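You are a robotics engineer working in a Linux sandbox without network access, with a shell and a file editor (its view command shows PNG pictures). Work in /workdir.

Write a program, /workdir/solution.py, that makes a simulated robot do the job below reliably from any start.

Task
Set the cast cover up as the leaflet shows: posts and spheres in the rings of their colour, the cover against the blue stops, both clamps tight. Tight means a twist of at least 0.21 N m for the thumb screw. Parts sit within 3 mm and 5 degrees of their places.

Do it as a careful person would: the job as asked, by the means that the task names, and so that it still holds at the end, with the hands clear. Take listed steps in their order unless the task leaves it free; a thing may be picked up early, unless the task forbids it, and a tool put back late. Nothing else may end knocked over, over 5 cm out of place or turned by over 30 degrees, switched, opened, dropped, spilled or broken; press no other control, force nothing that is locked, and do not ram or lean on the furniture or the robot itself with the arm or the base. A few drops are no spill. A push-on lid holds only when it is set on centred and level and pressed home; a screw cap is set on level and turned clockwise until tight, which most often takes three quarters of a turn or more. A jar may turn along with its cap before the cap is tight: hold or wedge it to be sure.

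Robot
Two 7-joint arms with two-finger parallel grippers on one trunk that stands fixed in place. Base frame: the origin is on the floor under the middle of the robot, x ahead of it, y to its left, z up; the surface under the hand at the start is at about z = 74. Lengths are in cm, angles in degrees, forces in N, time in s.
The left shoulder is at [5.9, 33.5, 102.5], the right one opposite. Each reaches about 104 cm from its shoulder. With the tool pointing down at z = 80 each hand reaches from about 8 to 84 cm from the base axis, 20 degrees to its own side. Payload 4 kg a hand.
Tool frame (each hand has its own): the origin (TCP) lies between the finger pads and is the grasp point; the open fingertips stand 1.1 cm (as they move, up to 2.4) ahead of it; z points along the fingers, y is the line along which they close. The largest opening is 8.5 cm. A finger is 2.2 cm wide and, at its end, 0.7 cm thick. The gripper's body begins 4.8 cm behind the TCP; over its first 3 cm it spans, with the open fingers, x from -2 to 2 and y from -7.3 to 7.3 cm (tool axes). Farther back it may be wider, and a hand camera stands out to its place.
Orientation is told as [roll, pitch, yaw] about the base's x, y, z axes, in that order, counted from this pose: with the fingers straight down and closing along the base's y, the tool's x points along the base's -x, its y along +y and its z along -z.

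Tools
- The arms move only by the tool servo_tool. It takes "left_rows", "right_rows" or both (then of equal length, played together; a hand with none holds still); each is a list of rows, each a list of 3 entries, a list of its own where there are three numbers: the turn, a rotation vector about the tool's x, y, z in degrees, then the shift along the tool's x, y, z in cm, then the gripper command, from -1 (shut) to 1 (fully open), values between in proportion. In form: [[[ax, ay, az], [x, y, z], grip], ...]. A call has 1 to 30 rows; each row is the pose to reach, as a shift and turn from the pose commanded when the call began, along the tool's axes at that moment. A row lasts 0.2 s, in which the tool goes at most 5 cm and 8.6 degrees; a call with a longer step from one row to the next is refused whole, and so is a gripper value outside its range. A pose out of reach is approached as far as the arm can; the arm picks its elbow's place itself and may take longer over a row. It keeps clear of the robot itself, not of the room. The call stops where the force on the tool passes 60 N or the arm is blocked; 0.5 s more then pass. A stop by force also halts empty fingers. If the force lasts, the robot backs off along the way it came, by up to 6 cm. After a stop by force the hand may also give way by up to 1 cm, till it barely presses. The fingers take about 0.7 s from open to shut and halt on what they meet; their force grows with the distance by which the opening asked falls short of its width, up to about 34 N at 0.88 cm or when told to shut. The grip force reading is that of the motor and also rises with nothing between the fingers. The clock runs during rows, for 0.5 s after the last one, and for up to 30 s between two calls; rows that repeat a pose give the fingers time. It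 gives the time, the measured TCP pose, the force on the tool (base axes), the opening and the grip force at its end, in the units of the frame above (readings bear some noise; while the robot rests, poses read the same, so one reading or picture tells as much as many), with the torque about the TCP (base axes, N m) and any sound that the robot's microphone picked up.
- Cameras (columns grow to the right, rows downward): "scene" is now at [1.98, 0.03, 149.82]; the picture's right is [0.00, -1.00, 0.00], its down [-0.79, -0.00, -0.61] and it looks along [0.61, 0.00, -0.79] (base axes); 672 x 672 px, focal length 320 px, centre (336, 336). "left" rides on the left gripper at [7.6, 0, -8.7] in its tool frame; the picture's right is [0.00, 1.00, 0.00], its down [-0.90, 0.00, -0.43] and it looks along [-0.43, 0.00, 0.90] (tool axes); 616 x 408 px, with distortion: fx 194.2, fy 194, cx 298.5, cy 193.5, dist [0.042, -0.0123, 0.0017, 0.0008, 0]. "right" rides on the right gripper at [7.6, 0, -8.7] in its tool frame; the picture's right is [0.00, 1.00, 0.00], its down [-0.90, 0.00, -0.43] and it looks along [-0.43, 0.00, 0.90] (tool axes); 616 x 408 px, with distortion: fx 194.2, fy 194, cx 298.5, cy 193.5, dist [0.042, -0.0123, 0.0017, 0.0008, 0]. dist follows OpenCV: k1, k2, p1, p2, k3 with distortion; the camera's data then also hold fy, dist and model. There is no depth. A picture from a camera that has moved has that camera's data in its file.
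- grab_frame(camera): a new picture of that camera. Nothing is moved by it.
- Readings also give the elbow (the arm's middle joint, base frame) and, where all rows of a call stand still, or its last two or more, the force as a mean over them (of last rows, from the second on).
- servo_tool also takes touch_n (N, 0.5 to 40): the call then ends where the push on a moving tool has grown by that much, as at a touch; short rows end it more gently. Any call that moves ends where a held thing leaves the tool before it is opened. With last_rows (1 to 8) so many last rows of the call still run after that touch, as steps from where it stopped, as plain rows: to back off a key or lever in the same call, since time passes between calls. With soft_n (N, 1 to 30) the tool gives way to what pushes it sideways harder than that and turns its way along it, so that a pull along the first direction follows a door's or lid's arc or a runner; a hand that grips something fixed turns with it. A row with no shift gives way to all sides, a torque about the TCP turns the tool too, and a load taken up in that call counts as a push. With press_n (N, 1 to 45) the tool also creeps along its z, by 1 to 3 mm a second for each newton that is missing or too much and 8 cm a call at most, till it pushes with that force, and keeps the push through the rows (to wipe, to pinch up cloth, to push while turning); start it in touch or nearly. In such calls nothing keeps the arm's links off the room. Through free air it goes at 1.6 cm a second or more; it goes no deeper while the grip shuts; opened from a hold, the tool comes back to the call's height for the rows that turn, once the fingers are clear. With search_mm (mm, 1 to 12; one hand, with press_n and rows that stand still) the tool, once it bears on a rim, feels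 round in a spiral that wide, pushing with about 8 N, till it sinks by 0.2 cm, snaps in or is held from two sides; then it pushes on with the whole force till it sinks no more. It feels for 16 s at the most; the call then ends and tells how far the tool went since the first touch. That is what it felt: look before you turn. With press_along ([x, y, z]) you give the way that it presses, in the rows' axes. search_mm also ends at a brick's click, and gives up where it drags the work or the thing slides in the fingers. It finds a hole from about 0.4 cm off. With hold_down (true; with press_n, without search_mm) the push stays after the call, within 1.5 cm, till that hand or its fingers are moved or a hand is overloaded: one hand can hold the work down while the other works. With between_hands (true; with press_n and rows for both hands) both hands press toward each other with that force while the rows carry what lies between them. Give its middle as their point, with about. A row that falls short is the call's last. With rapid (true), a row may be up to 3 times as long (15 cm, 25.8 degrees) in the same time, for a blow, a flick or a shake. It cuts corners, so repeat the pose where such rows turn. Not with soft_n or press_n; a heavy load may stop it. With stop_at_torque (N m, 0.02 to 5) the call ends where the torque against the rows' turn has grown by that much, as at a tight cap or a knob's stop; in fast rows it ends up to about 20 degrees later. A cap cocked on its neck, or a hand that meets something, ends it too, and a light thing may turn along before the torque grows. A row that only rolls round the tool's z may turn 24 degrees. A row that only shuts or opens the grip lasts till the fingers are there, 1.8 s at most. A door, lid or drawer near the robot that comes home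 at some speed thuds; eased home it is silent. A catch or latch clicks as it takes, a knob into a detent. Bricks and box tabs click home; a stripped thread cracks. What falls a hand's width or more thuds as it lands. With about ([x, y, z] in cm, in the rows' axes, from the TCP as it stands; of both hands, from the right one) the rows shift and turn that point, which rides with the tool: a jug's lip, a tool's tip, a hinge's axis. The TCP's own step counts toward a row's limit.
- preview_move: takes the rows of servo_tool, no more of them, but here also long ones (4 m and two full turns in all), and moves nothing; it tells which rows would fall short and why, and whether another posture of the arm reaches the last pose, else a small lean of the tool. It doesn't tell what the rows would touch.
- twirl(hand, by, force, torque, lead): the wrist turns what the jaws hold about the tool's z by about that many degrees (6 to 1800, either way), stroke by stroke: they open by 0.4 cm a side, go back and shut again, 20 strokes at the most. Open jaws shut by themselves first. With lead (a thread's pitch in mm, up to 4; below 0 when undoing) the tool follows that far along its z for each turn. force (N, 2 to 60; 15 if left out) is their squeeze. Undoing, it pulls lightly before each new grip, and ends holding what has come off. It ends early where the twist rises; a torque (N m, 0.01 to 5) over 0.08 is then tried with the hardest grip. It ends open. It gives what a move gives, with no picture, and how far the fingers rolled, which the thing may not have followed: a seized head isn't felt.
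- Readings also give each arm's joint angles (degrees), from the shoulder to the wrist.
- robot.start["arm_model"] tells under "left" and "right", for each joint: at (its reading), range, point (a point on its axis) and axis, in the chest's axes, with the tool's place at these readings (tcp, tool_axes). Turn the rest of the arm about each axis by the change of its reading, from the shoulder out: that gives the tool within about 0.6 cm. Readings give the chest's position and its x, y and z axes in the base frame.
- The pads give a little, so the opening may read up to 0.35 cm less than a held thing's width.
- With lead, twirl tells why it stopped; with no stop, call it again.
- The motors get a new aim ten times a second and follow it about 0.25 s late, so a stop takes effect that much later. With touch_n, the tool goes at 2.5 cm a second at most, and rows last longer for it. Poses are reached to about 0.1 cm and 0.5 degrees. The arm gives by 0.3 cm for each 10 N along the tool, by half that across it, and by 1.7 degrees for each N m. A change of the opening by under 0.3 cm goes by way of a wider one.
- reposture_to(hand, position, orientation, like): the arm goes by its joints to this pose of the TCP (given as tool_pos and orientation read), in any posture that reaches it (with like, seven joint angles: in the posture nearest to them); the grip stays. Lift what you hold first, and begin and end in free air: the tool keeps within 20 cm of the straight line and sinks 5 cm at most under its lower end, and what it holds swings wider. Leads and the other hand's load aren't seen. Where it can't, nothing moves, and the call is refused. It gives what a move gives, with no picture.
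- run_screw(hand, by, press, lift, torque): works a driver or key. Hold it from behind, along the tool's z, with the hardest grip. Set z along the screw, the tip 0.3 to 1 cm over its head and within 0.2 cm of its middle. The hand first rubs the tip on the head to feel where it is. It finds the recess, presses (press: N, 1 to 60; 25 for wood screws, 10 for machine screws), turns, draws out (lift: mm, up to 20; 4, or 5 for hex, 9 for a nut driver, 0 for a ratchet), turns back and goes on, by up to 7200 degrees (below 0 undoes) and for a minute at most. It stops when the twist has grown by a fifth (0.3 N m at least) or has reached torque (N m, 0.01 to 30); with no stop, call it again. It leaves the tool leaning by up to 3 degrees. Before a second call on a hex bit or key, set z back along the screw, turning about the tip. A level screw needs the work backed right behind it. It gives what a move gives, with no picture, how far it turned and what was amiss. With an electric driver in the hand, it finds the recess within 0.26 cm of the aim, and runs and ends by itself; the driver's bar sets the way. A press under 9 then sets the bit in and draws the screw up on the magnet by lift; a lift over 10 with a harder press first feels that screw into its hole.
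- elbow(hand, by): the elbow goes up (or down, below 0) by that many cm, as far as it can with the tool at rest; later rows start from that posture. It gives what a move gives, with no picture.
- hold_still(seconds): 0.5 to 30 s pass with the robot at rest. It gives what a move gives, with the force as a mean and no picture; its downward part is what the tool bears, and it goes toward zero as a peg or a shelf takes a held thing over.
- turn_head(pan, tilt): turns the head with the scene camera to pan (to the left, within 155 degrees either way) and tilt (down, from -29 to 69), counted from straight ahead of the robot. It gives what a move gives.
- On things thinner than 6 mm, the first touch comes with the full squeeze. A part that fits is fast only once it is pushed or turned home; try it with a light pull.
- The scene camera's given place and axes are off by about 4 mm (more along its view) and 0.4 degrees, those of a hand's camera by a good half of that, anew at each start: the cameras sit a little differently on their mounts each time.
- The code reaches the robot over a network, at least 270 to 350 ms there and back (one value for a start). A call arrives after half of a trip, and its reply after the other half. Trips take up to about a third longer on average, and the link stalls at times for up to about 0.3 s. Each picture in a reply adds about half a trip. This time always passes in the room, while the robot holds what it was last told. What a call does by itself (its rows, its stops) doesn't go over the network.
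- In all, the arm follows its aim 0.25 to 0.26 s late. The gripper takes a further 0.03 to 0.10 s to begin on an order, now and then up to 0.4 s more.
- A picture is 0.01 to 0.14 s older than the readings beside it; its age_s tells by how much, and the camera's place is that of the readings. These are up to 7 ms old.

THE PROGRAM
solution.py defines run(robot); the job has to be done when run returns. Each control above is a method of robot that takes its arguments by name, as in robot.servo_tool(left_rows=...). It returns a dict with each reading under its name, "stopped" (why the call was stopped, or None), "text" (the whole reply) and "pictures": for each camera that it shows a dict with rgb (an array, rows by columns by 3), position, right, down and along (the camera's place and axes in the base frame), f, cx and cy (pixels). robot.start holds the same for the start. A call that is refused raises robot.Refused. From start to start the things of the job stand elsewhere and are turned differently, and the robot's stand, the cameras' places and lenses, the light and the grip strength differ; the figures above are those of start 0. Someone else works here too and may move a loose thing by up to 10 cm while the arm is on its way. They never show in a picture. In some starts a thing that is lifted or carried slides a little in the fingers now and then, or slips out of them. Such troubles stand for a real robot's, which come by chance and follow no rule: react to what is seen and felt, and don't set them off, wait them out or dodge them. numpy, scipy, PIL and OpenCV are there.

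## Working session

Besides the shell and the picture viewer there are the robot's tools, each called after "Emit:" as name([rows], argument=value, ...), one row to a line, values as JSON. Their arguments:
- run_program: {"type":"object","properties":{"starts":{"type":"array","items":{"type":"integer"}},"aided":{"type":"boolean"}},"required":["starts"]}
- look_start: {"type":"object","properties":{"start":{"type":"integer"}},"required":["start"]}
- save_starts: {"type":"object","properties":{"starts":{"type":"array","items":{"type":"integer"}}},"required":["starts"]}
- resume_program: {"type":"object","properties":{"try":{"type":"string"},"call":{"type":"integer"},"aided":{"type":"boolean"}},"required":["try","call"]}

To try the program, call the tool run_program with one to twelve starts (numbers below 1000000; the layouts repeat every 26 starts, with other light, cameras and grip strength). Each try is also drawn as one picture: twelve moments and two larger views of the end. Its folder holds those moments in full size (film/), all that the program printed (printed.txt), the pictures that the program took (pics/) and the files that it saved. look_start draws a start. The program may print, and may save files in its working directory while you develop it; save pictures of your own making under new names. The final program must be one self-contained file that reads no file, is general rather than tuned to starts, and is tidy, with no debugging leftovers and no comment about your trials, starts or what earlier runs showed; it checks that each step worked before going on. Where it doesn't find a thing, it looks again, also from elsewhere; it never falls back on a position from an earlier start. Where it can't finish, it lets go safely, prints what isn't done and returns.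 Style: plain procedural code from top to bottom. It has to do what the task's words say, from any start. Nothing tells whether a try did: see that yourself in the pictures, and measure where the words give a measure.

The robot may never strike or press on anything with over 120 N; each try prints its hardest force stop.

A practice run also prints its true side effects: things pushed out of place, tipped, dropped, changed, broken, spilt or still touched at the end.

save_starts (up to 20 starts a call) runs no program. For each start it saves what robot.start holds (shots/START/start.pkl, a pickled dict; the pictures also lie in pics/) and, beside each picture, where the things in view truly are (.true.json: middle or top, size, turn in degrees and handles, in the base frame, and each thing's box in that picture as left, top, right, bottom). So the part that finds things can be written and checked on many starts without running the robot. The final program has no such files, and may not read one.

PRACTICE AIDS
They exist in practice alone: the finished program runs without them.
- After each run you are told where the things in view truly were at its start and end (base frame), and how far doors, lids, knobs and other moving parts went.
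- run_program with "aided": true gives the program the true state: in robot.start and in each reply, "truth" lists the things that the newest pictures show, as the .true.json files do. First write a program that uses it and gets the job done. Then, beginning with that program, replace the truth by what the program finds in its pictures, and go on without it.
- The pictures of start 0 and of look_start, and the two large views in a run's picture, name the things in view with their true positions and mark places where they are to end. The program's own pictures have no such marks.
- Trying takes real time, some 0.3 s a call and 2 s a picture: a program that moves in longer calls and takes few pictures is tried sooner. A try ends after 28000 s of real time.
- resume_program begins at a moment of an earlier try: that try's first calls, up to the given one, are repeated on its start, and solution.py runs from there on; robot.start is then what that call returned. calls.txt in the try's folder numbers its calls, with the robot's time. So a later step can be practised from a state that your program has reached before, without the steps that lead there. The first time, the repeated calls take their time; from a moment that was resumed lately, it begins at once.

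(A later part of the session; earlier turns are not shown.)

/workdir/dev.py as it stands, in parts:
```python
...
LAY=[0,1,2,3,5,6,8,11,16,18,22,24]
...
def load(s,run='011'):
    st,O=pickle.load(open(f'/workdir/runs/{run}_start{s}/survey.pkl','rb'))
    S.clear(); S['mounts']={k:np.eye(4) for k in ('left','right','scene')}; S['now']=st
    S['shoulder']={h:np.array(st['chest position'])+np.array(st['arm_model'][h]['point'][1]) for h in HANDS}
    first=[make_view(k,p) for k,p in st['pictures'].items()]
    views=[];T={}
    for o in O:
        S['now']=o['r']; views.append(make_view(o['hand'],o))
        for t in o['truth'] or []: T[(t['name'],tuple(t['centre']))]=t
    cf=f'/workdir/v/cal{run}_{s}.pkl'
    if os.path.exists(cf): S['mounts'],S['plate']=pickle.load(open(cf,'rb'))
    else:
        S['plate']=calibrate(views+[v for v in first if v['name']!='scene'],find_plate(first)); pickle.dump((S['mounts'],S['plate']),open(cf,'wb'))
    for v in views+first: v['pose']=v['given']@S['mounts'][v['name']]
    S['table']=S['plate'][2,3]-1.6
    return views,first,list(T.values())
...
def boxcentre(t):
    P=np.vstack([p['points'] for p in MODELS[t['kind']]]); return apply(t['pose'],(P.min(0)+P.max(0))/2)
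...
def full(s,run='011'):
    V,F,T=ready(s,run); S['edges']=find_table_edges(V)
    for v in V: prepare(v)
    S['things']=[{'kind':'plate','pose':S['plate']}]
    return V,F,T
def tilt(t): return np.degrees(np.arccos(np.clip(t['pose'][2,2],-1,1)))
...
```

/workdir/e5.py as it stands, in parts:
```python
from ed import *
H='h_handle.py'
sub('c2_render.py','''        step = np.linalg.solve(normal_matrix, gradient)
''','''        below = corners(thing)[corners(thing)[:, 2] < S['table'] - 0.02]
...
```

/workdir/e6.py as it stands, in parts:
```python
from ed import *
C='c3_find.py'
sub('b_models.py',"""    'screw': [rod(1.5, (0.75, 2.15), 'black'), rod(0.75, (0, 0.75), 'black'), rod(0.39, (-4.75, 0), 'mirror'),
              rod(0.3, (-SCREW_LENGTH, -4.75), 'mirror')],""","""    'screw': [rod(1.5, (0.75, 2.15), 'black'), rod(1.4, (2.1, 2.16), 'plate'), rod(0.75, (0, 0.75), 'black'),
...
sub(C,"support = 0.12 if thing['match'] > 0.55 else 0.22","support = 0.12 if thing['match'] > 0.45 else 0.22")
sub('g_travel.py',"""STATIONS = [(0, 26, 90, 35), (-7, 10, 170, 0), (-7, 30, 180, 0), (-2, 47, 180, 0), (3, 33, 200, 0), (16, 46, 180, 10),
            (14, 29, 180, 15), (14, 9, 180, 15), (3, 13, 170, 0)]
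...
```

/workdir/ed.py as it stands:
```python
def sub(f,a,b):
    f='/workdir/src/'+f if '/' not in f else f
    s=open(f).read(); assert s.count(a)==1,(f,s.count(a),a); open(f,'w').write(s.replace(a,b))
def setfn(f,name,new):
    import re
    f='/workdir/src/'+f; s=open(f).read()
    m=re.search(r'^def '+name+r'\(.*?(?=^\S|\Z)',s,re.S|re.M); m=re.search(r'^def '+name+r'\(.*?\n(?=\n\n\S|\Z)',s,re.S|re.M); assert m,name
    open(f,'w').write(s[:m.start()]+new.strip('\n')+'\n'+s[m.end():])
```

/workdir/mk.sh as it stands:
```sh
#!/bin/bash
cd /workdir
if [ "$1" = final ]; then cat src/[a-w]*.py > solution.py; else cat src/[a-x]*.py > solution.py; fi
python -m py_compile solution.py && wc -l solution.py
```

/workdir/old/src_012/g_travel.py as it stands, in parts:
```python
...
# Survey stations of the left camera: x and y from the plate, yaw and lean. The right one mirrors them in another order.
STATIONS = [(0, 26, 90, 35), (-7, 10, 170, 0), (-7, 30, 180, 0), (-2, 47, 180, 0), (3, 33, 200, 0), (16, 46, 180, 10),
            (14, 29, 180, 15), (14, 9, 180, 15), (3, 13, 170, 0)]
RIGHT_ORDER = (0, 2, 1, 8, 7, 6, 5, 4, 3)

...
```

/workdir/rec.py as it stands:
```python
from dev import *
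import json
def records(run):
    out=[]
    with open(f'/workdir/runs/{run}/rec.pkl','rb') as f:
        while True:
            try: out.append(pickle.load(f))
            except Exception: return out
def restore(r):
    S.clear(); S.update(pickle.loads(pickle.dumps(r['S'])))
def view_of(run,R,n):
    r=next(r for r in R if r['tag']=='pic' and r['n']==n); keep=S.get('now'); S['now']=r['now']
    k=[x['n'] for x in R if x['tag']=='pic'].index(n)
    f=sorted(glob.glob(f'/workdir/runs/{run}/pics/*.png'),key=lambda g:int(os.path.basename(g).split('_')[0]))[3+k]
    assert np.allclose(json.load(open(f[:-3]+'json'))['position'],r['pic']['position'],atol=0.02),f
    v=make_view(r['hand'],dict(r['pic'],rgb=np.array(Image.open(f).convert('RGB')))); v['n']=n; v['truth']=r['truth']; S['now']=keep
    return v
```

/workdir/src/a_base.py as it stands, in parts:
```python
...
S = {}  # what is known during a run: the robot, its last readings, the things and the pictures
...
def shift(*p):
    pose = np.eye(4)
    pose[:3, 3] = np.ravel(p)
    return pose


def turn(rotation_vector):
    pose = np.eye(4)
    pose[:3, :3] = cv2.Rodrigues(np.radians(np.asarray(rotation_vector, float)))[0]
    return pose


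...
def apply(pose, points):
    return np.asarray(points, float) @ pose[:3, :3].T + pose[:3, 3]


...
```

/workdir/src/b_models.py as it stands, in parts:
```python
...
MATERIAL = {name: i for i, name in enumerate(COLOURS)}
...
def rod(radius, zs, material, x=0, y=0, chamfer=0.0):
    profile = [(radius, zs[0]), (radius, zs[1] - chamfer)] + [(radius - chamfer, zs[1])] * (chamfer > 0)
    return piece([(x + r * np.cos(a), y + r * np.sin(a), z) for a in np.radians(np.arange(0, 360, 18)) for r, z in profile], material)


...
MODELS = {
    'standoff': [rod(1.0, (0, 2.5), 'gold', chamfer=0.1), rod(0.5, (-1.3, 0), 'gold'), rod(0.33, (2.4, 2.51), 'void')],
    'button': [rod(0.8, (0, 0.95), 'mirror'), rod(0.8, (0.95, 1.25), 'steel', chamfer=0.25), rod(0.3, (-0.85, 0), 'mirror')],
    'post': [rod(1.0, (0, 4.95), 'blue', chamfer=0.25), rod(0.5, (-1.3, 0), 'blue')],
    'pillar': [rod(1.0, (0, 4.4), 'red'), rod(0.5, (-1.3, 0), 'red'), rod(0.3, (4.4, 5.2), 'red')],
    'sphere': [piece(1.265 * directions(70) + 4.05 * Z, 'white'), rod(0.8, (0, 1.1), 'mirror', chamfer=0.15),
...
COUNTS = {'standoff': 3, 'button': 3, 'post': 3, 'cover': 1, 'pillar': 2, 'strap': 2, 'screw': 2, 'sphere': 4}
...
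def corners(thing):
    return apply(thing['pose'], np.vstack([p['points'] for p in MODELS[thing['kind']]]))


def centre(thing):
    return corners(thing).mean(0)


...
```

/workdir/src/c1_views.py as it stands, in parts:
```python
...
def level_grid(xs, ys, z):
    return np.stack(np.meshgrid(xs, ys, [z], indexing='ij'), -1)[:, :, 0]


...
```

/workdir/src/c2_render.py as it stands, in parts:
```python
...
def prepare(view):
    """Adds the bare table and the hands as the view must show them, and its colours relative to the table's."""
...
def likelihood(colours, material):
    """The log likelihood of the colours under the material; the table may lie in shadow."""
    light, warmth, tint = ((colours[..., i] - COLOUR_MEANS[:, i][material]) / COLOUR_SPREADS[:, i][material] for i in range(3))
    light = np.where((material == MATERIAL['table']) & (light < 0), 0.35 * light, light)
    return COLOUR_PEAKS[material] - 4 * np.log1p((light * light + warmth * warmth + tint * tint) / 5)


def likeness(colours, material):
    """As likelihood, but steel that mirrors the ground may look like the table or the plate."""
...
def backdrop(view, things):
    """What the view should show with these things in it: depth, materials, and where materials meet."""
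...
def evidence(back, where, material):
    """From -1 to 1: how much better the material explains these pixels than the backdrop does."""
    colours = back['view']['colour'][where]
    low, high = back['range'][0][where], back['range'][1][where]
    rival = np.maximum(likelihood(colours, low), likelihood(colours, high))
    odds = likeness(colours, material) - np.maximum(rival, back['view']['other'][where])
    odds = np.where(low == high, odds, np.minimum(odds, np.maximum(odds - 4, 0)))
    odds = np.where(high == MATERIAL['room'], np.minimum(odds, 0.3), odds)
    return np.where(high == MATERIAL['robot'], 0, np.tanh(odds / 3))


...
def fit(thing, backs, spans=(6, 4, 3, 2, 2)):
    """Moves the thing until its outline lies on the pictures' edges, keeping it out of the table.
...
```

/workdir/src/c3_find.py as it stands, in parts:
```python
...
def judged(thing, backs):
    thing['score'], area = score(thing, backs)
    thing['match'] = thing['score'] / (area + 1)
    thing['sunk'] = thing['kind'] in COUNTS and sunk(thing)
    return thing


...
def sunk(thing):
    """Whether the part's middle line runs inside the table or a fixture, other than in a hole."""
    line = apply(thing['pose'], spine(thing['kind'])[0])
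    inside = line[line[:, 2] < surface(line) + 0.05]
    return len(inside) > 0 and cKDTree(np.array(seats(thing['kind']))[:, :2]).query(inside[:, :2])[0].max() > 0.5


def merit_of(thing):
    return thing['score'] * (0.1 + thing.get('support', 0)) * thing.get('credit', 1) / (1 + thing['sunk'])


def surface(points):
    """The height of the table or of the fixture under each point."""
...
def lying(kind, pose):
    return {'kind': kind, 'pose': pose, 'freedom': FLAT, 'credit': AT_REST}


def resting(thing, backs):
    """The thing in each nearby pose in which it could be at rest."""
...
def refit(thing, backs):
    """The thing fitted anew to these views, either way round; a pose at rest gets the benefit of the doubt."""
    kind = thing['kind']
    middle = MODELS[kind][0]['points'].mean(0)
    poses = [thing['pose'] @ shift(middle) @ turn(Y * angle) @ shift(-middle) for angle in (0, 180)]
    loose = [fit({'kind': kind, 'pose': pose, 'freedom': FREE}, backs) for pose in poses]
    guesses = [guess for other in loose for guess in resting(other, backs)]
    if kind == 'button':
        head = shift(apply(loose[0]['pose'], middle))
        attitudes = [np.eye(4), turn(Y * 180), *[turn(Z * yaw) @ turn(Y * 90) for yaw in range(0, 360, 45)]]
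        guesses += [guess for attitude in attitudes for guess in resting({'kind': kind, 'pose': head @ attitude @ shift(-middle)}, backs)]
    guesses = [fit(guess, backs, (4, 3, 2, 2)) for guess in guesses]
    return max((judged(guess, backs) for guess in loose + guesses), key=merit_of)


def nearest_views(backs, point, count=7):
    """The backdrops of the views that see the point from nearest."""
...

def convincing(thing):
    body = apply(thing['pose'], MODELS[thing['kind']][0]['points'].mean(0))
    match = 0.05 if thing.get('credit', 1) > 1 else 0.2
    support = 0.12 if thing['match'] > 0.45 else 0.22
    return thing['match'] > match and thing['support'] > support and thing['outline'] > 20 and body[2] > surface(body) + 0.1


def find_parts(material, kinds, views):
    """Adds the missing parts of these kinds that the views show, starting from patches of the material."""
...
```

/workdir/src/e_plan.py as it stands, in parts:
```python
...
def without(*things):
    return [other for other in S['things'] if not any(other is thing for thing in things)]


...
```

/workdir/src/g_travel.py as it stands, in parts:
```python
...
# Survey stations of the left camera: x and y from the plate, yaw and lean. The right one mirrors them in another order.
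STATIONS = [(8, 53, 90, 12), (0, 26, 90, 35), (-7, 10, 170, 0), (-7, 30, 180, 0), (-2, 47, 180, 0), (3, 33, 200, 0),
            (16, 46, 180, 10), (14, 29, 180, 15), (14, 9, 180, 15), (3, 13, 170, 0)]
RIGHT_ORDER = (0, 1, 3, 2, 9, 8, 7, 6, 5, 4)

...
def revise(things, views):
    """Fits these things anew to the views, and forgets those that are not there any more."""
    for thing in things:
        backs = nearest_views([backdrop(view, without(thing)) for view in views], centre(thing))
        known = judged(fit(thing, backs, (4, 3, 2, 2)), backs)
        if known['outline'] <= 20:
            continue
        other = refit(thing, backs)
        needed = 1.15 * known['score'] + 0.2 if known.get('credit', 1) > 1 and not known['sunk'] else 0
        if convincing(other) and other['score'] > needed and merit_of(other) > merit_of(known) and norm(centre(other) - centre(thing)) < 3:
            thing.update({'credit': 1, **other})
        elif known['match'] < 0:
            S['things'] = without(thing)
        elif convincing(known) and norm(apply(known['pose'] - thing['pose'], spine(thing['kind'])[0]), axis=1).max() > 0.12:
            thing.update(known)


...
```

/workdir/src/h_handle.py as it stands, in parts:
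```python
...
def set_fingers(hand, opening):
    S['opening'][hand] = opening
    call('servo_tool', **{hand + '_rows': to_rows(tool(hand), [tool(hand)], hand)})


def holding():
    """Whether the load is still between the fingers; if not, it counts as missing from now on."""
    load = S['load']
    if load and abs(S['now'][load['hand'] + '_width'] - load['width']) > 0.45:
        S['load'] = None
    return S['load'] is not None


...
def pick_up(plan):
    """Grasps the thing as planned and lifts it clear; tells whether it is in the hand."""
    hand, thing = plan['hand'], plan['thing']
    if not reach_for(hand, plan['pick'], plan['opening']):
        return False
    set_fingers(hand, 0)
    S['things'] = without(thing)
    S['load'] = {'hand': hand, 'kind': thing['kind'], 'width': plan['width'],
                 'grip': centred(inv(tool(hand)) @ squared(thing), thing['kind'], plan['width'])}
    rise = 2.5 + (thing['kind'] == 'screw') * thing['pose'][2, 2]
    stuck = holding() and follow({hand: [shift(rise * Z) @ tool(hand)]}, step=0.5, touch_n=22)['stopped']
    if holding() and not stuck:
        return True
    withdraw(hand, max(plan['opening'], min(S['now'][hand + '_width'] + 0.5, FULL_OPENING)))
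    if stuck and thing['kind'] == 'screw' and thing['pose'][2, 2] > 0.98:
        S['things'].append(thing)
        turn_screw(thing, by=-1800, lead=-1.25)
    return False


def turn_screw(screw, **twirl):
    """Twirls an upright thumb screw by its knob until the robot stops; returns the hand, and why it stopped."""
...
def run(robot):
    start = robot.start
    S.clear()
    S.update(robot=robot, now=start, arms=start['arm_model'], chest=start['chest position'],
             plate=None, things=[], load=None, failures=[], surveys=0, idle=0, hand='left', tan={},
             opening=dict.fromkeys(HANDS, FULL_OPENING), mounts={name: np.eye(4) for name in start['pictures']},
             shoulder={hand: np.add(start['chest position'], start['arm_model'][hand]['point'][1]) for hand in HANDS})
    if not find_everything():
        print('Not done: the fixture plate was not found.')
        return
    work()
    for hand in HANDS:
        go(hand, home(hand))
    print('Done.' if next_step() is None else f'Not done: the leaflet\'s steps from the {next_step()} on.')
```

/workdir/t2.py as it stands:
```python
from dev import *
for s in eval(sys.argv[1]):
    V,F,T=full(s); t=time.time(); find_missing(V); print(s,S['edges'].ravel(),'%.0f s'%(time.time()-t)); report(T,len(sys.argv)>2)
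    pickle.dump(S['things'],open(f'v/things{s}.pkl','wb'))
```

View /workdir/v/a.png

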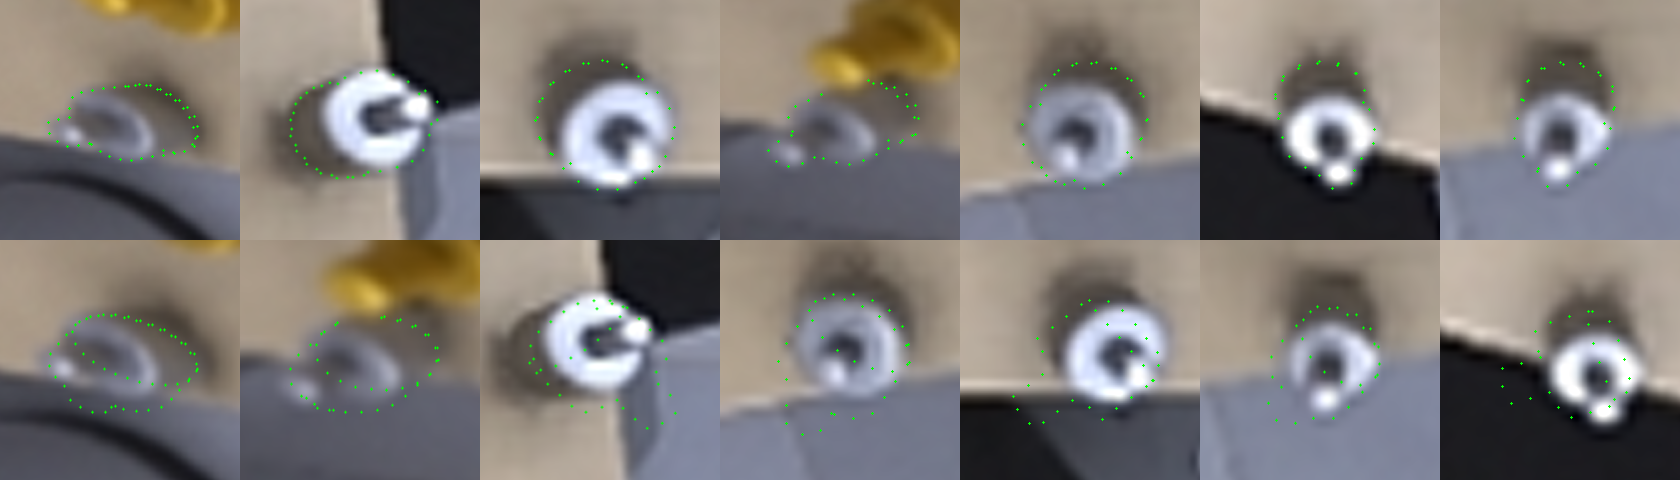

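```bash
cd /workdir; cat > e7.py <<'EOF'
from ed import *
sub('b_models.py',"""rod(0.8, (0.95, 1.25), 'steel', chamfer=0.25), rod(0.3, (-0.85, 0), 'mirror')],""","""rod(0.8, (0.95, 1.25), 'steel', chamfer=0.25), rod(0.8, (-0.01, 0.02), 'steel'),
               rod(0.3, (-0.85, 0), 'mirror')],""")
EOF
python e7.py; cat > t16.py <<'EOF'
from rec import *
def d(t): return '%s %s t%.0f score %.2f m%.2f s%.2f n%d merit %.2f'%(t['kind'],t['pose'][:3,3]-S['plate'][:3,3],tilt(t),t['score'],t['match'],t.get('support',0),t.get('outline',0),merit_of(t))
for s in LAY:
    V,F,T=full(s); S['things']=[t for t in pickle.load(open(f'v/things{s}.pkl','rb')) if t['kind']!='button']
    backs=[backdrop(v,S['things']) for v in V]
    for x in T:
        if x['name']=='rest button' and (x['tilt']>20 or s in (0,3)):
            p=np.array(x['centre']); nb=nearest_views(backs,p); h=refit({'kind':'button','pose':shift(p)},nb)
            print(s,x['tilt'],d(h),'err',boxcentre(h)-p)
run='012_start16'; R=records(run); r=next(r for r in R if r['tag']=='find'); restore(r)
ns=[x['n'] for x in R if x['tag']=='pic'][:18]; V=[prepare(view_of(run,R,n)) for n in ns]
g=level_grid(np.arange(-18,34,4.),np.arange(0,62,4.),-0.6); P=apply(S['plate'],g)
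backs=[backdrop(v,[]) for v in V]
cnt=np.array([[len([b for b in nearest_views(backs,p,99) if norm(b['view']['pose'][:3,3]-p)<45]) for p in row] for row in P]); print(np.c_[g[:,0,0],cnt].astype(int)[::-1])
print([ (v['pose'][:3,3]-S['plate'][:3,3]).round() for v in V if v['name']=='left'], V[0]['lens'])
EOF
export OMP_NUM_THREADS=1; python t16.py
```

```text
0 0 button [ 2.64 31.7  -0.75] t0 score 14.67 m0.79 s0.42 n322 merit 9.07 err [-0.09 -0.04  0.11]
0 180 button [-18.93  21.11  -0.75] t0 score 9.72 m0.43 s0.24 n336 merit 3.96 err [-0.16  0.06  0.11]
0 90 button [15.32  2.29 -0.8 ] t90 score 22.26 m0.88 s0.36 n351 merit 12.21 err [-0.1  -0.06  0.06]
1 90 button [ 8.09 19.95 -0.35] t180 score 13.27 m0.70 s0.32 n324 merit 6.64 err [ 0.07 -0.21  0.28]
3 0 button [-16.88  23.72  -0.75] t0 score 14.32 m0.77 s0.34 n287 merit 7.50 err [0.04 0.04 0.05]
3 0 button [-7.56 18.54 -0.75] t0 score 10.18 m0.43 s0.29 n384 merit 4.71 err [0.05 0.06 0.05]
3 0 button [-18.41   2.32  -0.75] t0 score 11.34 m0.45 s0.25 n362 merit 4.71 err [0.01 0.04 0.05]
5 90 button [16.11 12.87 -0.8 ] t90 score 14.52 m0.81 s0.30 n276 merit 6.98 err [-0.08  0.04  0.08]
5 90 button [ 4.78 17.32 -0.8 ] t90 score 17.10 m0.89 s0.23 n289 merit 6.73 err [-0.04  0.01  0.08]
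6 90 button [-14.02  12.87  -0.8 ] t90 score 17.89 m0.87 s0.31 n302 merit 8.81 err [ 0.01 -0.02  0.01]
8 180 button [-16.55  30.4   -0.35] t180 score 7.77 m0.54 s0.38 n211 merit 4.51 err [ 0.06 -0.06  0.12]
18 90 button [-10.15  15.76  -0.8 ] t90 score 18.46 m0.84 s0.32 n314 merit 9.39 err [ 0.01  0.05 -0.01]
[[ 30   4   5   4   4   4   4   4   3   3   2   2   1   1   1   1   1]
 [ 26   6   5   4   4   5   5   5   4   4   3   3   2   2   2   2   2]
 [ 22   6   6   4   5   5   5   5   4   3   3   3   2   2   2   2   2]
 [ 18   6   7   5   6   5   5   5   4   3   3   3   3   2   2   2   2]
 [ 14   8   7   6   6   6   6   6   4   4   4   4   3   2   2   2   2]
 [ 10   8   7   7   7   7   7   7   6   5   5   4   4   2   2   2   2]
 [  6  10  10   7   8   8   7   8   7   7   7   6   6   5   3   3   3]
 [  2   9   9   7   8   9   7   8   8   7   6   6   5   5   4   3   2]
 [ -2  14  11   8   8   9   9   8   7   7   7   7   6   5   4   4   4]
 [ -6  10   9   7   8   8   8   6   6   6   6   6   6   5   4   4   3]
 [-10  10   9   7   7   7   8   6   5   5   5   5   5   4   3   3   3]
 [-14   8   8   6   7   8   8   6   4   4   5   5   5   3   3   3   3]
 [-18   7   7   6   7   8   7   7   6   4   3   3   4   3   3   3   2]]
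[array([-0., 26., 24.]), array([-7., 10., 25.]), array([-7., 30., 24.]), array([-2., 47., 24.]), array([ 3., 33., 24.]), array([16., 46., 24.]), array([14., 29., 24.]), array([14.,  9., 24.]), array([ 3., 13., 24.])] [[194.2   0.  298.5]
 [  0.  194.  193.5]
 [  0.    0.    1. ]]
```

```bash
cd /workdir; cat > e8.py <<'EOF'
from ed import *
sub('g_travel.py',"""STATIONS = [(8, 53, 90, 12), (0, 26, 90, 35), (-7, 10, 170, 0), (-7, 30, 180, 0), (-2, 47, 180, 0), (3, 33, 200, 0),
            (16, 46, 180, 10), (14, 29, 180, 15), (14, 9, 180, 15), (3, 13, 170, 0)]
RIGHT_ORDER = (0, 1, 3, 2, 9, 8, 7, 6, 5, 4)""","""STATIONS = [(0, 26, 90, 35), (-7, 10, 170, 0), (-7, 30, 180, 0), (-2, 47, 180, 0), (3, 33, 200, 0), (16, 46, 180, 10),
            (14, 29, 180, 15), (14, 9, 180, 15), (3, 13, 170, 0)]
RIGHT_ORDER = (0, 2, 1, 8, 7, 6, 5, 4, 3)""")
EOF
python e8.py; cat > t17.py <<'EOF'
from dev import *
import dev
base=dict(evidence=evidence,model=list(MODELS['button']))
def ev2(off):
    def evidence(back, where, material):
        e=base['evidence'](back,where,material); c=back['view']['colour'][where]
        cap=np.tanh((likeness(c,material)-likelihood(c,MATERIAL['steel'])+off)/3)
        return np.where(material==MATERIAL['mirror'],np.minimum(e,np.maximum(cap,-0.3)),e)
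    return evidence
m=base['model']; nodisc=[m[0],m[1],m[3]]
VAR={'nodisc':(nodisc,base['evidence']),'disc':(m,base['evidence']),'nodisc+2':(nodisc,ev2(2)),'disc+2':(m,ev2(2)),'disc+1':(m,ev2(1))}
print(list(VAR))
for s in eval(sys.argv[1]):
    V,F,T=full(s); S['things']=[t for t in pickle.load(open(f'v/things{s}.pkl','rb')) if t['kind']!='button']
    backs=[backdrop(v,S['things']) for v in V]
    for x in T:
        if x['name']!='rest button': continue
        p=np.array(x['centre']); nb=nearest_views(backs,p); out=[]
        for name,(mod,ev) in VAR.items():
            MODELS['button']=mod; dev.evidence=ev; best={}
            for cls,att in [(0,np.eye(4)),(180,turn(Y*180))]+[(90,turn(Z*y)@turn(Y*90)) for y in range(0,360,45)]:
                pose=shift(p)@att@shift(0,0,-0.2 if cls!=90 or x['tilt']==90 else -0.5)
                if cls!=90 and x['tilt']==90 and False: pass
                pose=shift(0,0,surface(p)-corners({'kind':'button','pose':pose})[:,2].min())@pose
                g=judged(fit(lying('button',pose),nb),nb)
                if cls not in best or merit_of(g)>merit_of(best[cls]): best[cls]=g
            tc=min(best,key=lambda c:abs(c-x['tilt'])); o=max((c for c in best if c!=tc),key=lambda c:merit_of(best[c]))
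            out.append('%.2f(%3d m%.2f s%.2f)'%(merit_of(best[tc])/merit_of(best[o]),o,best[tc]['match'],best[tc]['support']))
        print('%2d t%3d'%(s,x['tilt']),*out,flush=True)
EOF
export OMP_NUM_THREADS=1; (timeout 560 python t17.py "[0,1,2,3,5,6]" > v/o1.txt 2>&1 &  timeout 560 python t17.py "[8,11,16,18,22,24]" > v/o2.txt 2>&1; wait); cat v/o1.txt v/o2.txt
```

```text
['nodisc', 'disc', 'nodisc+2', 'disc+2', 'disc+1']
 0 t  0 1.82(180 m0.80 s0.43) 1.75(180 m0.80 s0.41) 2.03(180 m0.73 s0.43) 1.93(180 m0.73 s0.41) 1.89(180 m0.69 s0.41)
 0 t180 1.02( 90 m0.52 s0.19) 1.13( 90 m0.52 s0.24) 1.07( 90 m0.45 s0.19) 1.14( 90 m0.45 s0.24) 1.13( 90 m0.41 s0.24)
 0 t 90 1.75(180 m0.88 s0.35) 1.60(180 m0.88 s0.36) 2.20(180 m0.86 s0.35) 2.01(180 m0.86 s0.36) 2.17(180 m0.83 s0.36)
 1 t  0 2.24(180 m0.79 s0.50) 2.15(180 m0.78 s0.49) 2.71( 90 m0.73 s0.50) 2.59( 90 m0.73 s0.49) 2.61( 90 m0.68 s0.49)
 1 t  0 4.74( 90 m0.59 s0.37) 4.70( 90 m0.57 s0.35) 5.39( 90 m0.56 s0.37) 5.29( 90 m0.55 s0.35) 5.50( 90 m0.53 s0.35)
 1 t 90 1.37(180 m0.80 s0.32) 1.19(180 m0.80 s0.31) 1.62(180 m0.75 s0.32) 1.40(180 m0.75 s0.31) 1.42(180 m0.72 s0.31)
 2 t  0 2.00( 90 m0.60 s0.37) 1.57( 90 m0.56 s0.31) 2.20( 90 m0.58 s0.37) 1.68( 90 m0.54 s0.31) 1.74( 90 m0.53 s0.31)
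 2 t  0 0.52( 90 m0.20 s0.18) 0.68(180 m0.18 s0.29) 0.03(180 m0.01 s0.18) -0.07( 90 m-0.01 s0.29) -0.54( 90 m-0.08 s0.29)
 2 t  0 1.97( 90 m0.70 s0.51) 1.69( 90 m0.69 s0.43) 2.32( 90 m0.68 s0.51) 1.88( 90 m0.68 s0.43) 1.92( 90 m0.66 s0.43)
 3 t  0 2.82(180 m0.77 s0.36) 2.54(180 m0.76 s0.34) 3.20( 90 m0.75 s0.36) 3.13(180 m0.74 s0.34) 3.23( 90 m0.72 s0.34)
 3 t  0 7.72( 90 m0.45 s0.32) 7.11( 90 m0.44 s0.28) 11.64( 90 m0.44 s0.32) 10.36( 90 m0.42 s0.28) 13.27( 90 m0.40 s0.28)
 3 t  0 22.50( 90 m0.46 s0.28) 157.48( 90 m0.45 s0.24) -26588.09( 90 m0.45 s0.28) -57.25( 90 m0.44 s0.24) -33.02( 90 m0.43 s0.24)
 5 t 90 1.80(180 m0.81 s0.29) 1.66(180 m0.80 s0.31) 2.22(180 m0.80 s0.29) 2.06(180 m0.80 s0.31) 2.21(180 m0.79 s0.31)
 5 t  0 1.77(180 m0.82 s0.39) 1.70(180 m0.82 s0.37) 2.20(180 m0.79 s0.39) 2.03(180 m0.78 s0.37) 2.09(180 m0.75 s0.37)
 5 t 90 1.65(180 m0.90 s0.26) 1.61(180 m0.90 s0.26) 1.89(180 m0.86 s0.26) 1.85(180 m0.87 s0.26) 1.95(180 m0.84 s0.26)
 6 t 90 1.91(180 m0.87 s0.36) 1.54(180 m0.87 s0.31) 2.53(180 m0.82 s0.36) 2.02(180 m0.82 s0.31) 2.17(180 m0.79 s0.31)
 6 t  0 2.36(180 m0.71 s0.41) 2.35(180 m0.70 s0.38) 3.28( 90 m0.69 s0.41) 2.94( 90 m0.68 s0.38) 2.96( 90 m0.66 s0.38)
 6 t  0 6.12(180 m0.62 s0.33) 4.38(180 m0.61 s0.29) 10.35( 90 m0.60 s0.33) 8.06( 90 m0.58 s0.29) 8.36( 90 m0.56 s0.29)
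['nodisc', 'disc', 'nodisc+2', 'disc+2', 'disc+1']
 8 t180 1.19( 90 m0.55 s0.30) 1.45(  0 m0.54 s0.38) 1.30( 90 m0.46 s0.30) 1.53( 90 m0.46 s0.38) 1.54( 90 m0.43 s0.38)
 8 t  0 2.27( 90 m0.74 s0.49) 1.86(180 m0.73 s0.42) 2.54( 90 m0.71 s0.49) 2.03( 90 m0.70 s0.42) 2.03( 90 m0.68 s0.42)
 8 t  0 3.73( 90 m0.61 s0.38) 3.21( 90 m0.58 s0.35) 4.13( 90 m0.58 s0.38) 3.59( 90 m0.56 s0.35) 3.70( 90 m0.55 s0.35)
11 t  0 0.14( 90 m0.03 s0.15) 0.19( 90 m0.02 s0.24) -1.14( 90 m-0.15 s0.15) -1.55( 90 m-0.15 s0.24) -2.10( 90 m-0.18 s0.24)
11 t  0 2.21( 90 m0.78 s0.42) 2.06(180 m0.76 s0.36) 2.58( 90 m0.76 s0.42) 2.63( 90 m0.75 s0.36) 2.70( 90 m0.73 s0.36)
11 t  0 3.24(180 m0.74 s0.46) 2.86(180 m0.71 s0.43) 3.85( 90 m0.71 s0.46) 3.23( 90 m0.69 s0.43) 3.24( 90 m0.67 s0.43)
16 t 11 1.93(180 m0.68 s0.24) 1.74(180 m0.66 s0.25) 1.98(180 m0.58 s0.24) 1.77(180 m0.56 s0.25) 1.85(180 m0.55 s0.25)
16 t  0 4.30( 90 m0.74 s0.41) 3.68(180 m0.73 s0.36) 4.60( 90 m0.69 s0.41) 3.93( 90 m0.68 s0.36) 3.92( 90 m0.66 s0.36)
16 t  0 2.07(180 m0.76 s0.49) 1.94(180 m0.75 s0.46) 2.52(180 m0.71 s0.49) 2.38(180 m0.71 s0.46) 2.39(180 m0.68 s0.46)
18 t 90 1.68(180 m0.84 s0.36) 1.45(180 m0.84 s0.35) 1.92(180 m0.80 s0.36) 1.68(180 m0.80 s0.35) 1.76(180 m0.77 s0.35)
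18 t  0 6.44(180 m0.54 s0.37) 5.34(180 m0.53 s0.33) 9.37( 90 m0.53 s0.37) 8.90( 90 m0.51 s0.33) 9.58( 90 m0.50 s0.33)
18 t  0 5.04( 90 m0.70 s0.42) 4.22(180 m0.69 s0.38) 5.51( 90 m0.68 s0.42) 5.19( 90 m0.67 s0.38) 5.36( 90 m0.65 s0.38)
22 t  0 6.95(180 m0.64 s0.39) 5.14(180 m0.62 s0.35) 9.78( 90 m0.62 s0.39) 8.09( 90 m0.60 s0.35) 8.60( 90 m0.59 s0.35)
22 t  0 2.05( 90 m0.63 s0.41) 2.06( 90 m0.60 s0.35) 2.28( 90 m0.61 s0.41) 2.30( 90 m0.59 s0.35) 2.34( 90 m0.58 s0.35)
22 t  0 0.62(180 m0.16 s0.20) 0.77(180 m0.16 s0.32) -0.25( 90 m-0.03 s0.20) -0.35(180 m-0.03 s0.32) -0.87(180 m-0.07 s0.32)
24 t  0 6.24( 90 m0.62 s0.38) 4.72(180 m0.61 s0.34) 7.84( 90 m0.59 s0.38) 6.84( 90 m0.59 s0.34) 7.15( 90 m0.57 s0.34)
24 t  0 6.92( 90 m0.65 s0.38) 5.39(180 m0.64 s0.33) 8.44( 90 m0.62 s0.38) 7.13( 90 m0.61 s0.33) 7.54( 90 m0.60 s0.33)
24 t  0 4.85( 90 m0.75 s0.43) 4.10( 90 m0.73 s0.36) 5.50( 90 m0.72 s0.43) 4.56( 90 m0.71 s0.36) 4.67( 90 m0.69 s0.36)
```

```bash
cd /workdir; cat > e9.py <<'EOF'
from ed import *
sub('c2_render.py',"""    odds = likeness(colours, material) - np.maximum(rival, back['view']['other'][where])
""","""    own = likeness(colours, material)
    odds = own - np.maximum(rival, back['view']['other'][where])
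    odds = np.where(material == MATERIAL['mirror'], np.minimum(odds, np.maximum(own - likelihood(colours, MATERIAL['steel']) + 2, -1)), odds)
""")
sub('c3_find.py',"guesses = [fit(guess, backs, (4, 3, 2, 2)) for guess in guesses]\n    return max((judged(guess, backs) for guess in loose","guesses = [fit(guess, backs) for guess in guesses]\n    return max((judged(guess, backs) for guess in loose")
EOF
python e9.py; export OMP_NUM_THREADS=1; (timeout 560 python t2.py "[1,8,11]" > v/o1.txt 2>&1 &  timeout 560 python t2.py "[0,22,24]" > v/o2.txt 2>&1; wait); cat v/o1.txt v/o2.txt; ./mk.sh
```

```text
1 [-20.  -64.5  40.   64.5] 78 s
8 [-20.  -64.5  42.5  64.5] 91 s
  post        [ 6.63 42.25  3.19] t180 m0.67 s0.60 n66 [0.14 0.28 0.09] 0 BAD
11 [-20.  -65.   39.5  64.5] 81 s
  button      [-7.9   7.88  1.8 ] t6 m0.24 s0.35 n382 [ 0.04 -0.03  0.1 ] 0 BAD
0 [-20.  -64.5  40.   64.5] 112 s
  button      [  8.59 -31.3    1.56] t90 m0.48 s0.16 n170 
  MISSED rest button [-18.77  21.05   1.  ] 180
22 [-20.  -64.5  42.   64.5] 85 s
24 [-20.  -65.   39.   64.5] 83 s
1932 solution.py
```

```bash
cd /workdir; cat > t15.py <<'EOF'
from dev import *
import dev
def d(t): return '%s %s t%.0f score %.2f m%.2f s%.2f n%d sunk %s cr %s merit %.2f conv %s'%(t['kind'],t['pose'][:3,3]-S['plate'][:3,3],tilt(t),t['score'],t['match'],t.get('support',0),t.get('outline',0),t['sunk'],t.get('credit'),merit_of(t),'support' in t and convincing(t))
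V,F,T=full(0); S['things']=pickle.load(open('v/things0.pkl','rb'))
ghost=[t for t in S['things'] if t['kind']=='button']
S['things']=without(ghost[-1])
gp=guess_part
def g2(*a):
    r=gp(*a); print('seed',a[2]-S['plate'][:3,3],d(r)); return r
dev.guess_part=g2
find_parts('steel',['button'],V)
backs=[backdrop(v,without(S['things'][-1])) for v in V]
p=np.array([*S['plate'][:2,3],74])+(-18.77,21.05,1.25); nb=nearest_views(backs,p)
g=judged(fit(lying('button',shift(p)@turn(Y*180)),nb),nb); print('true',d(g)); h=refit(g,nb); print(' refit',d(h))
EOF
export OMP_NUM_THREADS=1; python t15.py
```

```text
seed [  8.49 -31.5   -0.6 ] button [  8.59 -31.5   -0.1 ] t90 score 6.07 m0.48 s0.16 n170 sunk False cr 1.2 merit 1.87 conv True
seed [-18.99  21.01  -1.2 ] button [-19.41  21.47  -0.8 ] t90 score 9.47 m0.41 s0.21 n314 sunk False cr 1.2 merit 3.48 conv False
seed [  6.99 -31.    -1.2 ] button [  7.78 -31.    -0.1 ] t90 score 5.38 m0.56 s0.16 n129 sunk False cr 1.2 merit 1.68 conv True
seed [ 0.51 29.    0.6 ] button [ 0.4  29.34  0.52] t86 score 2.02 m0.14 s0.10 n188 sunk False cr None merit 0.40 conv False
seed [ -9. -12.   0.] button [ -8.74 -11.38  -0.2 ] t89 score 5.92 m0.33 s0.14 n251 sunk True cr None merit 0.71 conv False
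true button [-18.83  21.05  -0.41] t180 score 10.33 m0.46 s0.26 n322 sunk False cr 1.2 merit 4.46 conv True
 refit button [-18.84  21.07  -0.35] t180 score 10.16 m0.45 s0.24 n323 sunk False cr 1.2 merit 4.15 conv True
```

```bash
cd /workdir; cat > e9.py <<'EOF'
from ed import *
C='c3_find.py'
sub(C,"""        head = shift(apply(loose[0]['pose'], middle))
        attitudes = [np.eye(4), turn(Y * 180), *[turn(Z * yaw) @ turn(Y * 90) for yaw in range(0, 360, 45)]]
        guesses += [guess for attitude in attitudes for guess in resting({'kind': kind, 'pose': head @ attitude @ shift(-middle)}, backs)]
""","""        heads = [shift(apply(pose, middle)) for pose in (thing['pose'], loose[0]['pose'])]
        poses = [head @ turn(Y * angle) for head in heads for angle in (0, 180)]
        poses += [heads[1] @ turn(Z * yaw) @ turn(Y * 90) for yaw in range(0, 360, 45)]
        guesses += [guess for pose in poses for guess in resting({'kind': kind, 'pose': pose @ shift(-middle)}, backs)]
""")
sub(C,"support = 0.12 if thing['match'] > 0.45 else 0.22","support = max(0.12, 0.24 - 0.2 * thing['match'])")
sub(C,"""    thing['sunk'] = thing['kind'] in COUNTS and sunk(thing)
""","""    thing['sunk'] = thing['kind'] in COUNTS and sunk(thing)
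    thing['doubt'] = sum(kind == thing['kind'] and norm(spot - centre(thing)) < 1.5 for kind, spot in S['forgotten'])
""")
sub(C,"/ (1 + thing['sunk'])","/ (1 + thing['sunk'] + 0.5 * thing['doubt'])")
sub(C,"def convincing(thing):",'''def forget(thing):
    """Takes a thing that wasn't where it seemed to be for missing; that spot is trusted less from now on."""
    S['things'] = without(thing)
    S['forgotten'].append((thing['kind'], centre(thing)))


def convincing(thing):''')
sub('g_travel.py',"        elif known['match'] < 0:\n            S['things'] = without(thing)\n","        elif known['match'] < 0:\n            forget(thing)\n")
H='h_handle.py'
sub(H,"    set_fingers(hand, 0)\n    S['things'] = without(thing)\n","    set_fingers(hand, 0)\n")
sub(H,"""    if holding() and not stuck:
        return True
""","""    if holding() and not stuck:
        S['things'] = without(thing)
        return True
""")
sub(H,"""        S['things'].append(thing)
        turn_screw(thing, by=-1800, lead=-1.25)
""","""        turn_screw(thing, by=-1800, lead=-1.25)
    else:
        forget(thing)
""")
sub(H,"load=None, failures=[], surveys=0,","load=None, failures=[], forgotten=[], surveys=0,")
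sub('/workdir/dev.py',"S.clear(); S['mounts']","S.clear(); S['forgotten']=[]; S['mounts']")
sub('/workdir/rec.py',"S.clear(); S.update(","S.clear(); S['forgotten']=[]; S['idle']=0; S.update(")
EOF
python e9.py; export OMP_NUM_THREADS=1; python t15.py; ./mk.sh
```

```text
seed [  8.49 -31.5   -0.6 ] button [  8.59 -31.5   -0.1 ] t90 score 6.07 m0.48 s0.16 n170 sunk False cr 1.2 merit 1.87 conv True
seed [-18.99  21.01  -1.2 ] button [-18.92  21.09  -0.35] t180 score 9.92 m0.44 s0.20 n319 sunk False cr 1.2 merit 3.63 conv True
seed [  6.99 -31.    -1.2 ] button [  7.78 -31.    -0.1 ] t90 score 5.38 m0.56 s0.16 n129 sunk False cr 1.2 merit 1.68 conv True
seed [ 0.51 29.    0.6 ] button [ 0.4  29.34  0.52] t86 score 2.02 m0.14 s0.10 n188 sunk False cr None merit 0.40 conv False
seed [ -9. -12.   0.] button [ -8.74 -11.38  -0.2 ] t89 score 5.92 m0.33 s0.14 n251 sunk True cr None merit 0.71 conv False
true button [-18.83  21.05  -0.41] t180 score 10.33 m0.46 s0.26 n322 sunk False cr 1.2 merit 4.46 conv True
 refit button [-18.83  21.06  -0.35] t180 score 10.15 m0.45 s0.24 n322 sunk False cr 1.2 merit 4.18 conv True
1941 solution.py
```

Emit:
run_program(starts=[0,1,8,6], aided=true)

```text
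start 0: the program ran to its end; ended at 2372 s after 1038 calls; force stops 0; side effects: none; picture: runs/013_start0/film.png
truly, at the start (base frame, cm): standoff middle [54.0, 39.7, 75.9], turned -21.0 degrees; rest button middle [54.7, 27.7, 75.0], turned 126.0 degrees; standoff middle [38.7, -13.0, 75.9], turned -129.0 degrees; rest button middle [33.2, 17.0, 75.0], turned 31.0 degrees; standoff middle [37.0, 13.0, 75.9], turned 115.0 degrees; rest button middle [67.2, -1.7, 74.8], turned -90.0 degrees; stop post middle [65.8, 35.3, 77.1], turned 79.0 degrees; stop post middle [51.2, 24.5, 77.8], turned -90.0 degrees; stop post middle [54.8, 21.9, 77.1], turned -65.0 degrees; datum sphere middle [37.5, -21.5, 77.3], turned -101.0 degrees; datum sphere middle [45.4, -37.7, 78.0], turned -90.0 degrees; datum sphere middle [47.7, -19.4, 77.3], turned 29.0 degrees; datum sphere middle [57.0, -34.9, 75.4], turned 44.0 degrees; cast gearbox cover middle [65.6, 23.9, 75.7], turned -98.0 degrees; heel pillar middle [60.5, -21.2, 77.3], turned 76.0 degrees; clamp strap middle [52.4, 1.2, 76.2], turned 164.0 degrees
truly, at the end (base frame, cm): standoff middle [48.0, 0.0, 76.2], turned 130.0 degrees; stop post middle [60.0, 0.0, 77.5], turned 141.0 degrees; stop post middle [48.0, 4.0, 77.4], turned -120.0 degrees; stop post middle [60.0, -8.0, 77.5], turned -143.0 degrees; datum sphere middle [60.0, -16.0, 77.6], turned 179.0 degrees; datum sphere middle [44.0, -16.0, 77.6], turned -96.0 degrees; datum sphere middle [44.0, 8.0, 77.6], turned -55.0 degrees; datum sphere middle [60.0, 8.0, 77.6], turned -109.0 degrees; cast gearbox cover middle [52.9, -3.8, 81.0], turned -90.0 degrees; heel pillar middle [52.0, -16.0, 77.6], turned 6.0 degrees; clamp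 strap middle [52.0, 4.2, 80.6], turned 90.0 degrees; heel pillar middle [52.0, 8.0, 77.6], turned -123.0 degrees; clamp strap middle [52.0, -12.2, 80.6], turned -90.0 degrees; thumb screw middle [52.0, -12.0, 79.0], turned 160.0 degrees; thumb screw middle [52.0, 4.0, 79.0], turned 165.0 degrees; standoff holder middle [46.0, 24.5, 75.0], turned -90.0 degrees
Done.

start 1: the program ran to its end; ended at 1376 s after 776 calls; force stops 0; side effects: none; picture: runs/013_start1/film.png
truly, at the start (base frame, cm): standoff middle [30.5, 15.7, 75.9], turned 8.0 degrees; rest button middle [48.2, 45.7, 75.0], turned 82.0 degrees; standoff middle [30.4, 31.7, 75.9], turned -121.0 degrees; rest button middle [38.1, 24.7, 75.0], turned -1.0 degrees; standoff middle [33.0, 1.6, 75.9], turned -130.0 degrees; rest button middle [55.0, 26.1, 74.8], turned 16.0 degrees; stop post middle [57.2, 35.9, 75.0], turned 64.0 degrees; stop post middle [51.8, 33.1, 75.0], turned -114.0 degrees; stop post middle [62.3, 21.2, 77.1], turned 69.0 degrees; datum sphere middle [33.0, -16.1, 77.3], turned -115.0 degrees; datum sphere middle [48.2, -40.1, 77.3], turned -159.0 degrees; datum sphere middle [45.6, -22.5, 78.0], turned -90.0 degrees; datum sphere middle [31.3, -26.5, 77.3], turned -46.0 degrees; cast gearbox cover middle [66.0, 41.4, 75.7], turned -117.0 degrees; heel pillar middle [39.8, -34.8, 77.3], turned 166.0 degrees; clamp strap middle [63.6, -33.0, 74.6], turned 12.0 degrees
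truly, at the end (base frame, cm): standoff middle [43.0, 10.0, 76.2], turned 102.0 degrees; stop post middle [43.0, 14.0, 77.5], turned -120.0 degrees; stop post middle [55.1, 2.0, 77.5], turned 143.0 degrees; stop post middle [55.1, 10.0, 77.5], turned 11.0 degrees; datum sphere middle [33.0, -16.1, 77.3], turned -115.0 degrees; datum sphere middle [48.2, -40.1, 77.3], turned -159.0 degrees; datum sphere middle [45.6, -22.5, 78.0], turned -90.0 degrees; datum sphere middle [31.3, -26.5, 77.3], turned -46.0 degrees; cast gearbox cover middle [47.9, 6.2, 81.0], turned -90.0 degrees; heel pillar middle [47.0, 18.0, 77.6], turned 84.0 degrees; clamp strap middle [63.6, -33.0, 74.6], turned 12.0 degrees; heel pillar middle [47.0, -6.0, 77.6], turned 152.0 degrees; clamp strap middle [47.0, -2.3, 80.6], turned -90.0 degrees; thumb screw middle [63.4, -7.3, 75.0], turned -141.0 degrees; thumb screw middle [41.0, -10.9, 75.0], turned 75.0 degrees; sphere holder middle [43.0, -22.5, 75.0], turned -90.0 degrees
Not done: the leaflet's steps from the strap on.

start 8: the program ran to its end; ended at 1301 s after 664 calls; force stops 0; side effects: none; picture: runs/013_start8/film.png
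truly, at the start (base frame, cm): standoff middle [50.6, 48.8, 75.9], turned 111.0 degrees; rest button middle [45.4, 36.4, 75.0], turned -7.0 degrees; standoff middle [78.3, 0.8, 75.0], turned 77.0 degrees; rest button middle [77.7, 42.8, 75.0], turned -62.0 degrees; standoff middle [79.3, 16.2, 75.9], turned 154.0 degrees; rest button middle [49.6, 25.1, 75.0], turned 33.0 degrees; stop post middle [68.5, 47.9, 77.1], turned -65.0 degrees; stop post middle [61.2, 34.5, 77.8], turned -90.0 degrees; stop post middle [48.8, 17.1, 77.1], turned -18.0 degrees; datum sphere middle [45.7, -1.3, 77.3], turned 6.0 degrees; datum sphere middle [49.4, -26.7, 77.3], turned -161.0 degrees; datum sphere middle [61.7, -24.9, 78.0], turned -86.0 degrees; datum sphere middle [62.1, -30.1, 78.0], turned -86.0 degrees; cast gearbox cover middle [73.8, 33.6, 75.7], turned -90.0 degrees; heel pillar middle [74.0, -33.5, 77.3], turned -108.0 degrees; clamp strap middle [74.5, -10.0, 74.6], turned -120.0 degrees
truly, at the end (base frame, cm): standoff middle [58.0, 9.9, 76.2], turned 11.0 degrees; rest button middle [45.4, 36.4, 75.0], turned -7.0 degrees; standoff middle [62.0, 2.0, 76.2], turned -88.0 degrees; rest button middle [66.0, 10.0, 78.2], turned -156.0 degrees; standoff middle [66.0, 10.0, 76.2], turned 84.0 degrees; rest button middle [58.0, 9.9, 78.2], turned -12.0 degrees; stop post middle [68.5, 47.9, 77.1], turned -65.0 degrees; stop post middle [61.2, 34.5, 77.8], turned -90.0 degrees; stop post middle [48.8, 17.1, 77.1], turned -18.0 degrees; datum sphere middle [45.7, -1.3, 77.3], turned 6.0 degrees; datum sphere middle [49.4, -26.7, 77.3], turned -161.0 degrees; datum sphere middle [61.7, -24.9, 78.0], turned -86.0 degrees; datum sphere middle [62.0, -30.1, 78.0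], turned -86.0 degrees; cast gearbox cover middle [73.8, 33.6, 75.7], turned -90.0 degrees; heel pillar middle [74.0, -33.5, 77.3], turned -108.0 degrees; clamp strap middle [74.5, -10.0, 74.6], turned -120.0 degrees
Not done: the leaflet's steps from the button on.

start 6: the program ran to its end; ended at 1620 s after 682 calls; force stops 0; side effects: none; picture: runs/013_start6/film.png
truly, at the start (base frame, cm): standoff middle [45.5, 47.8, 75.9], turned -86.0 degrees; rest button middle [42.8, 18.9, 74.8], turned 89.0 degrees; standoff middle [66.0, 51.7, 75.9], turned 136.0 degrees; rest button middle [59.6, 46.4, 75.0], turned 66.0 degrees; standoff middle [64.6, 26.4, 75.9], turned -158.0 degrees; rest button middle [40.0, 25.1, 75.0], turned -170.0 degrees; stop post middle [55.2, 43.3, 77.1], turned -170.0 degrees; stop post middle [56.2, 34.5, 77.8], turned -90.0 degrees; stop post middle [62.0, 30.9, 75.0], turned 90.0 degrees; datum sphere middle [51.5, -11.3, 77.3], turned -134.0 degrees; datum sphere middle [41.6, -19.5, 77.3], turned -107.0 degrees; datum sphere middle [62.1, -24.1, 75.9], turned -158.0 degrees; datum sphere middle [57.6, -30.9, 78.0], turned 9.0 degrees; cast gearbox cover middle [74.0, 36.5, 75.7], turned -88.0 degrees; heel pillar middle [40.8, -10.4, 77.3], turned 171.0 degrees; clamp strap middle [74.1, 4.0, 74.6], turned -90.0 degrees
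truly, at the end (base frame, cm): standoff middle [53.0, 10.0, 76.2], turned 135.0 degrees; stop post middle [65.1, 10.0, 77.5], turned 116.0 degrees; stop post middle [53.0, 14.0, 77.4], turned -135.0 degrees; stop post middle [65.0, 2.0, 77.5], turned 79.0 degrees; datum sphere middle [49.0, 18.0, 77.6], turned -83.0 degrees; datum sphere middle [49.0, -6.0, 77.6], turned -107.0 degrees; datum sphere middle [65.0, 18.0, 77.6], turned -49.0 degrees; datum sphere middle [65.0, -6.0, 77.6], turned -101.0 degrees; cast gearbox cover middle [57.9, 6.1, 81.0], turned -90.0 degrees; heel pillar middle [57.0, -6.0, 77.6], turned 125.0 degrees; clamp strap middle [56.9, -2.3, 80.6], turned -90.0 degrees; heel pillar middle [57.0, 18.0, 77.6], turned -131.0 degrees; clamp strap middle [57.0, 14.3, 80.6], turned 90.0 degrees; thumb screw middle [57.0, -2.0, 79.0], turned 146.0 degrees; thumb screw middle [57.0, 14.0, 79.0], turned 56.0 degrees; standoff holder middle [51.0, 34.5, 75.0], turned -90.0 degrees
Done.
```

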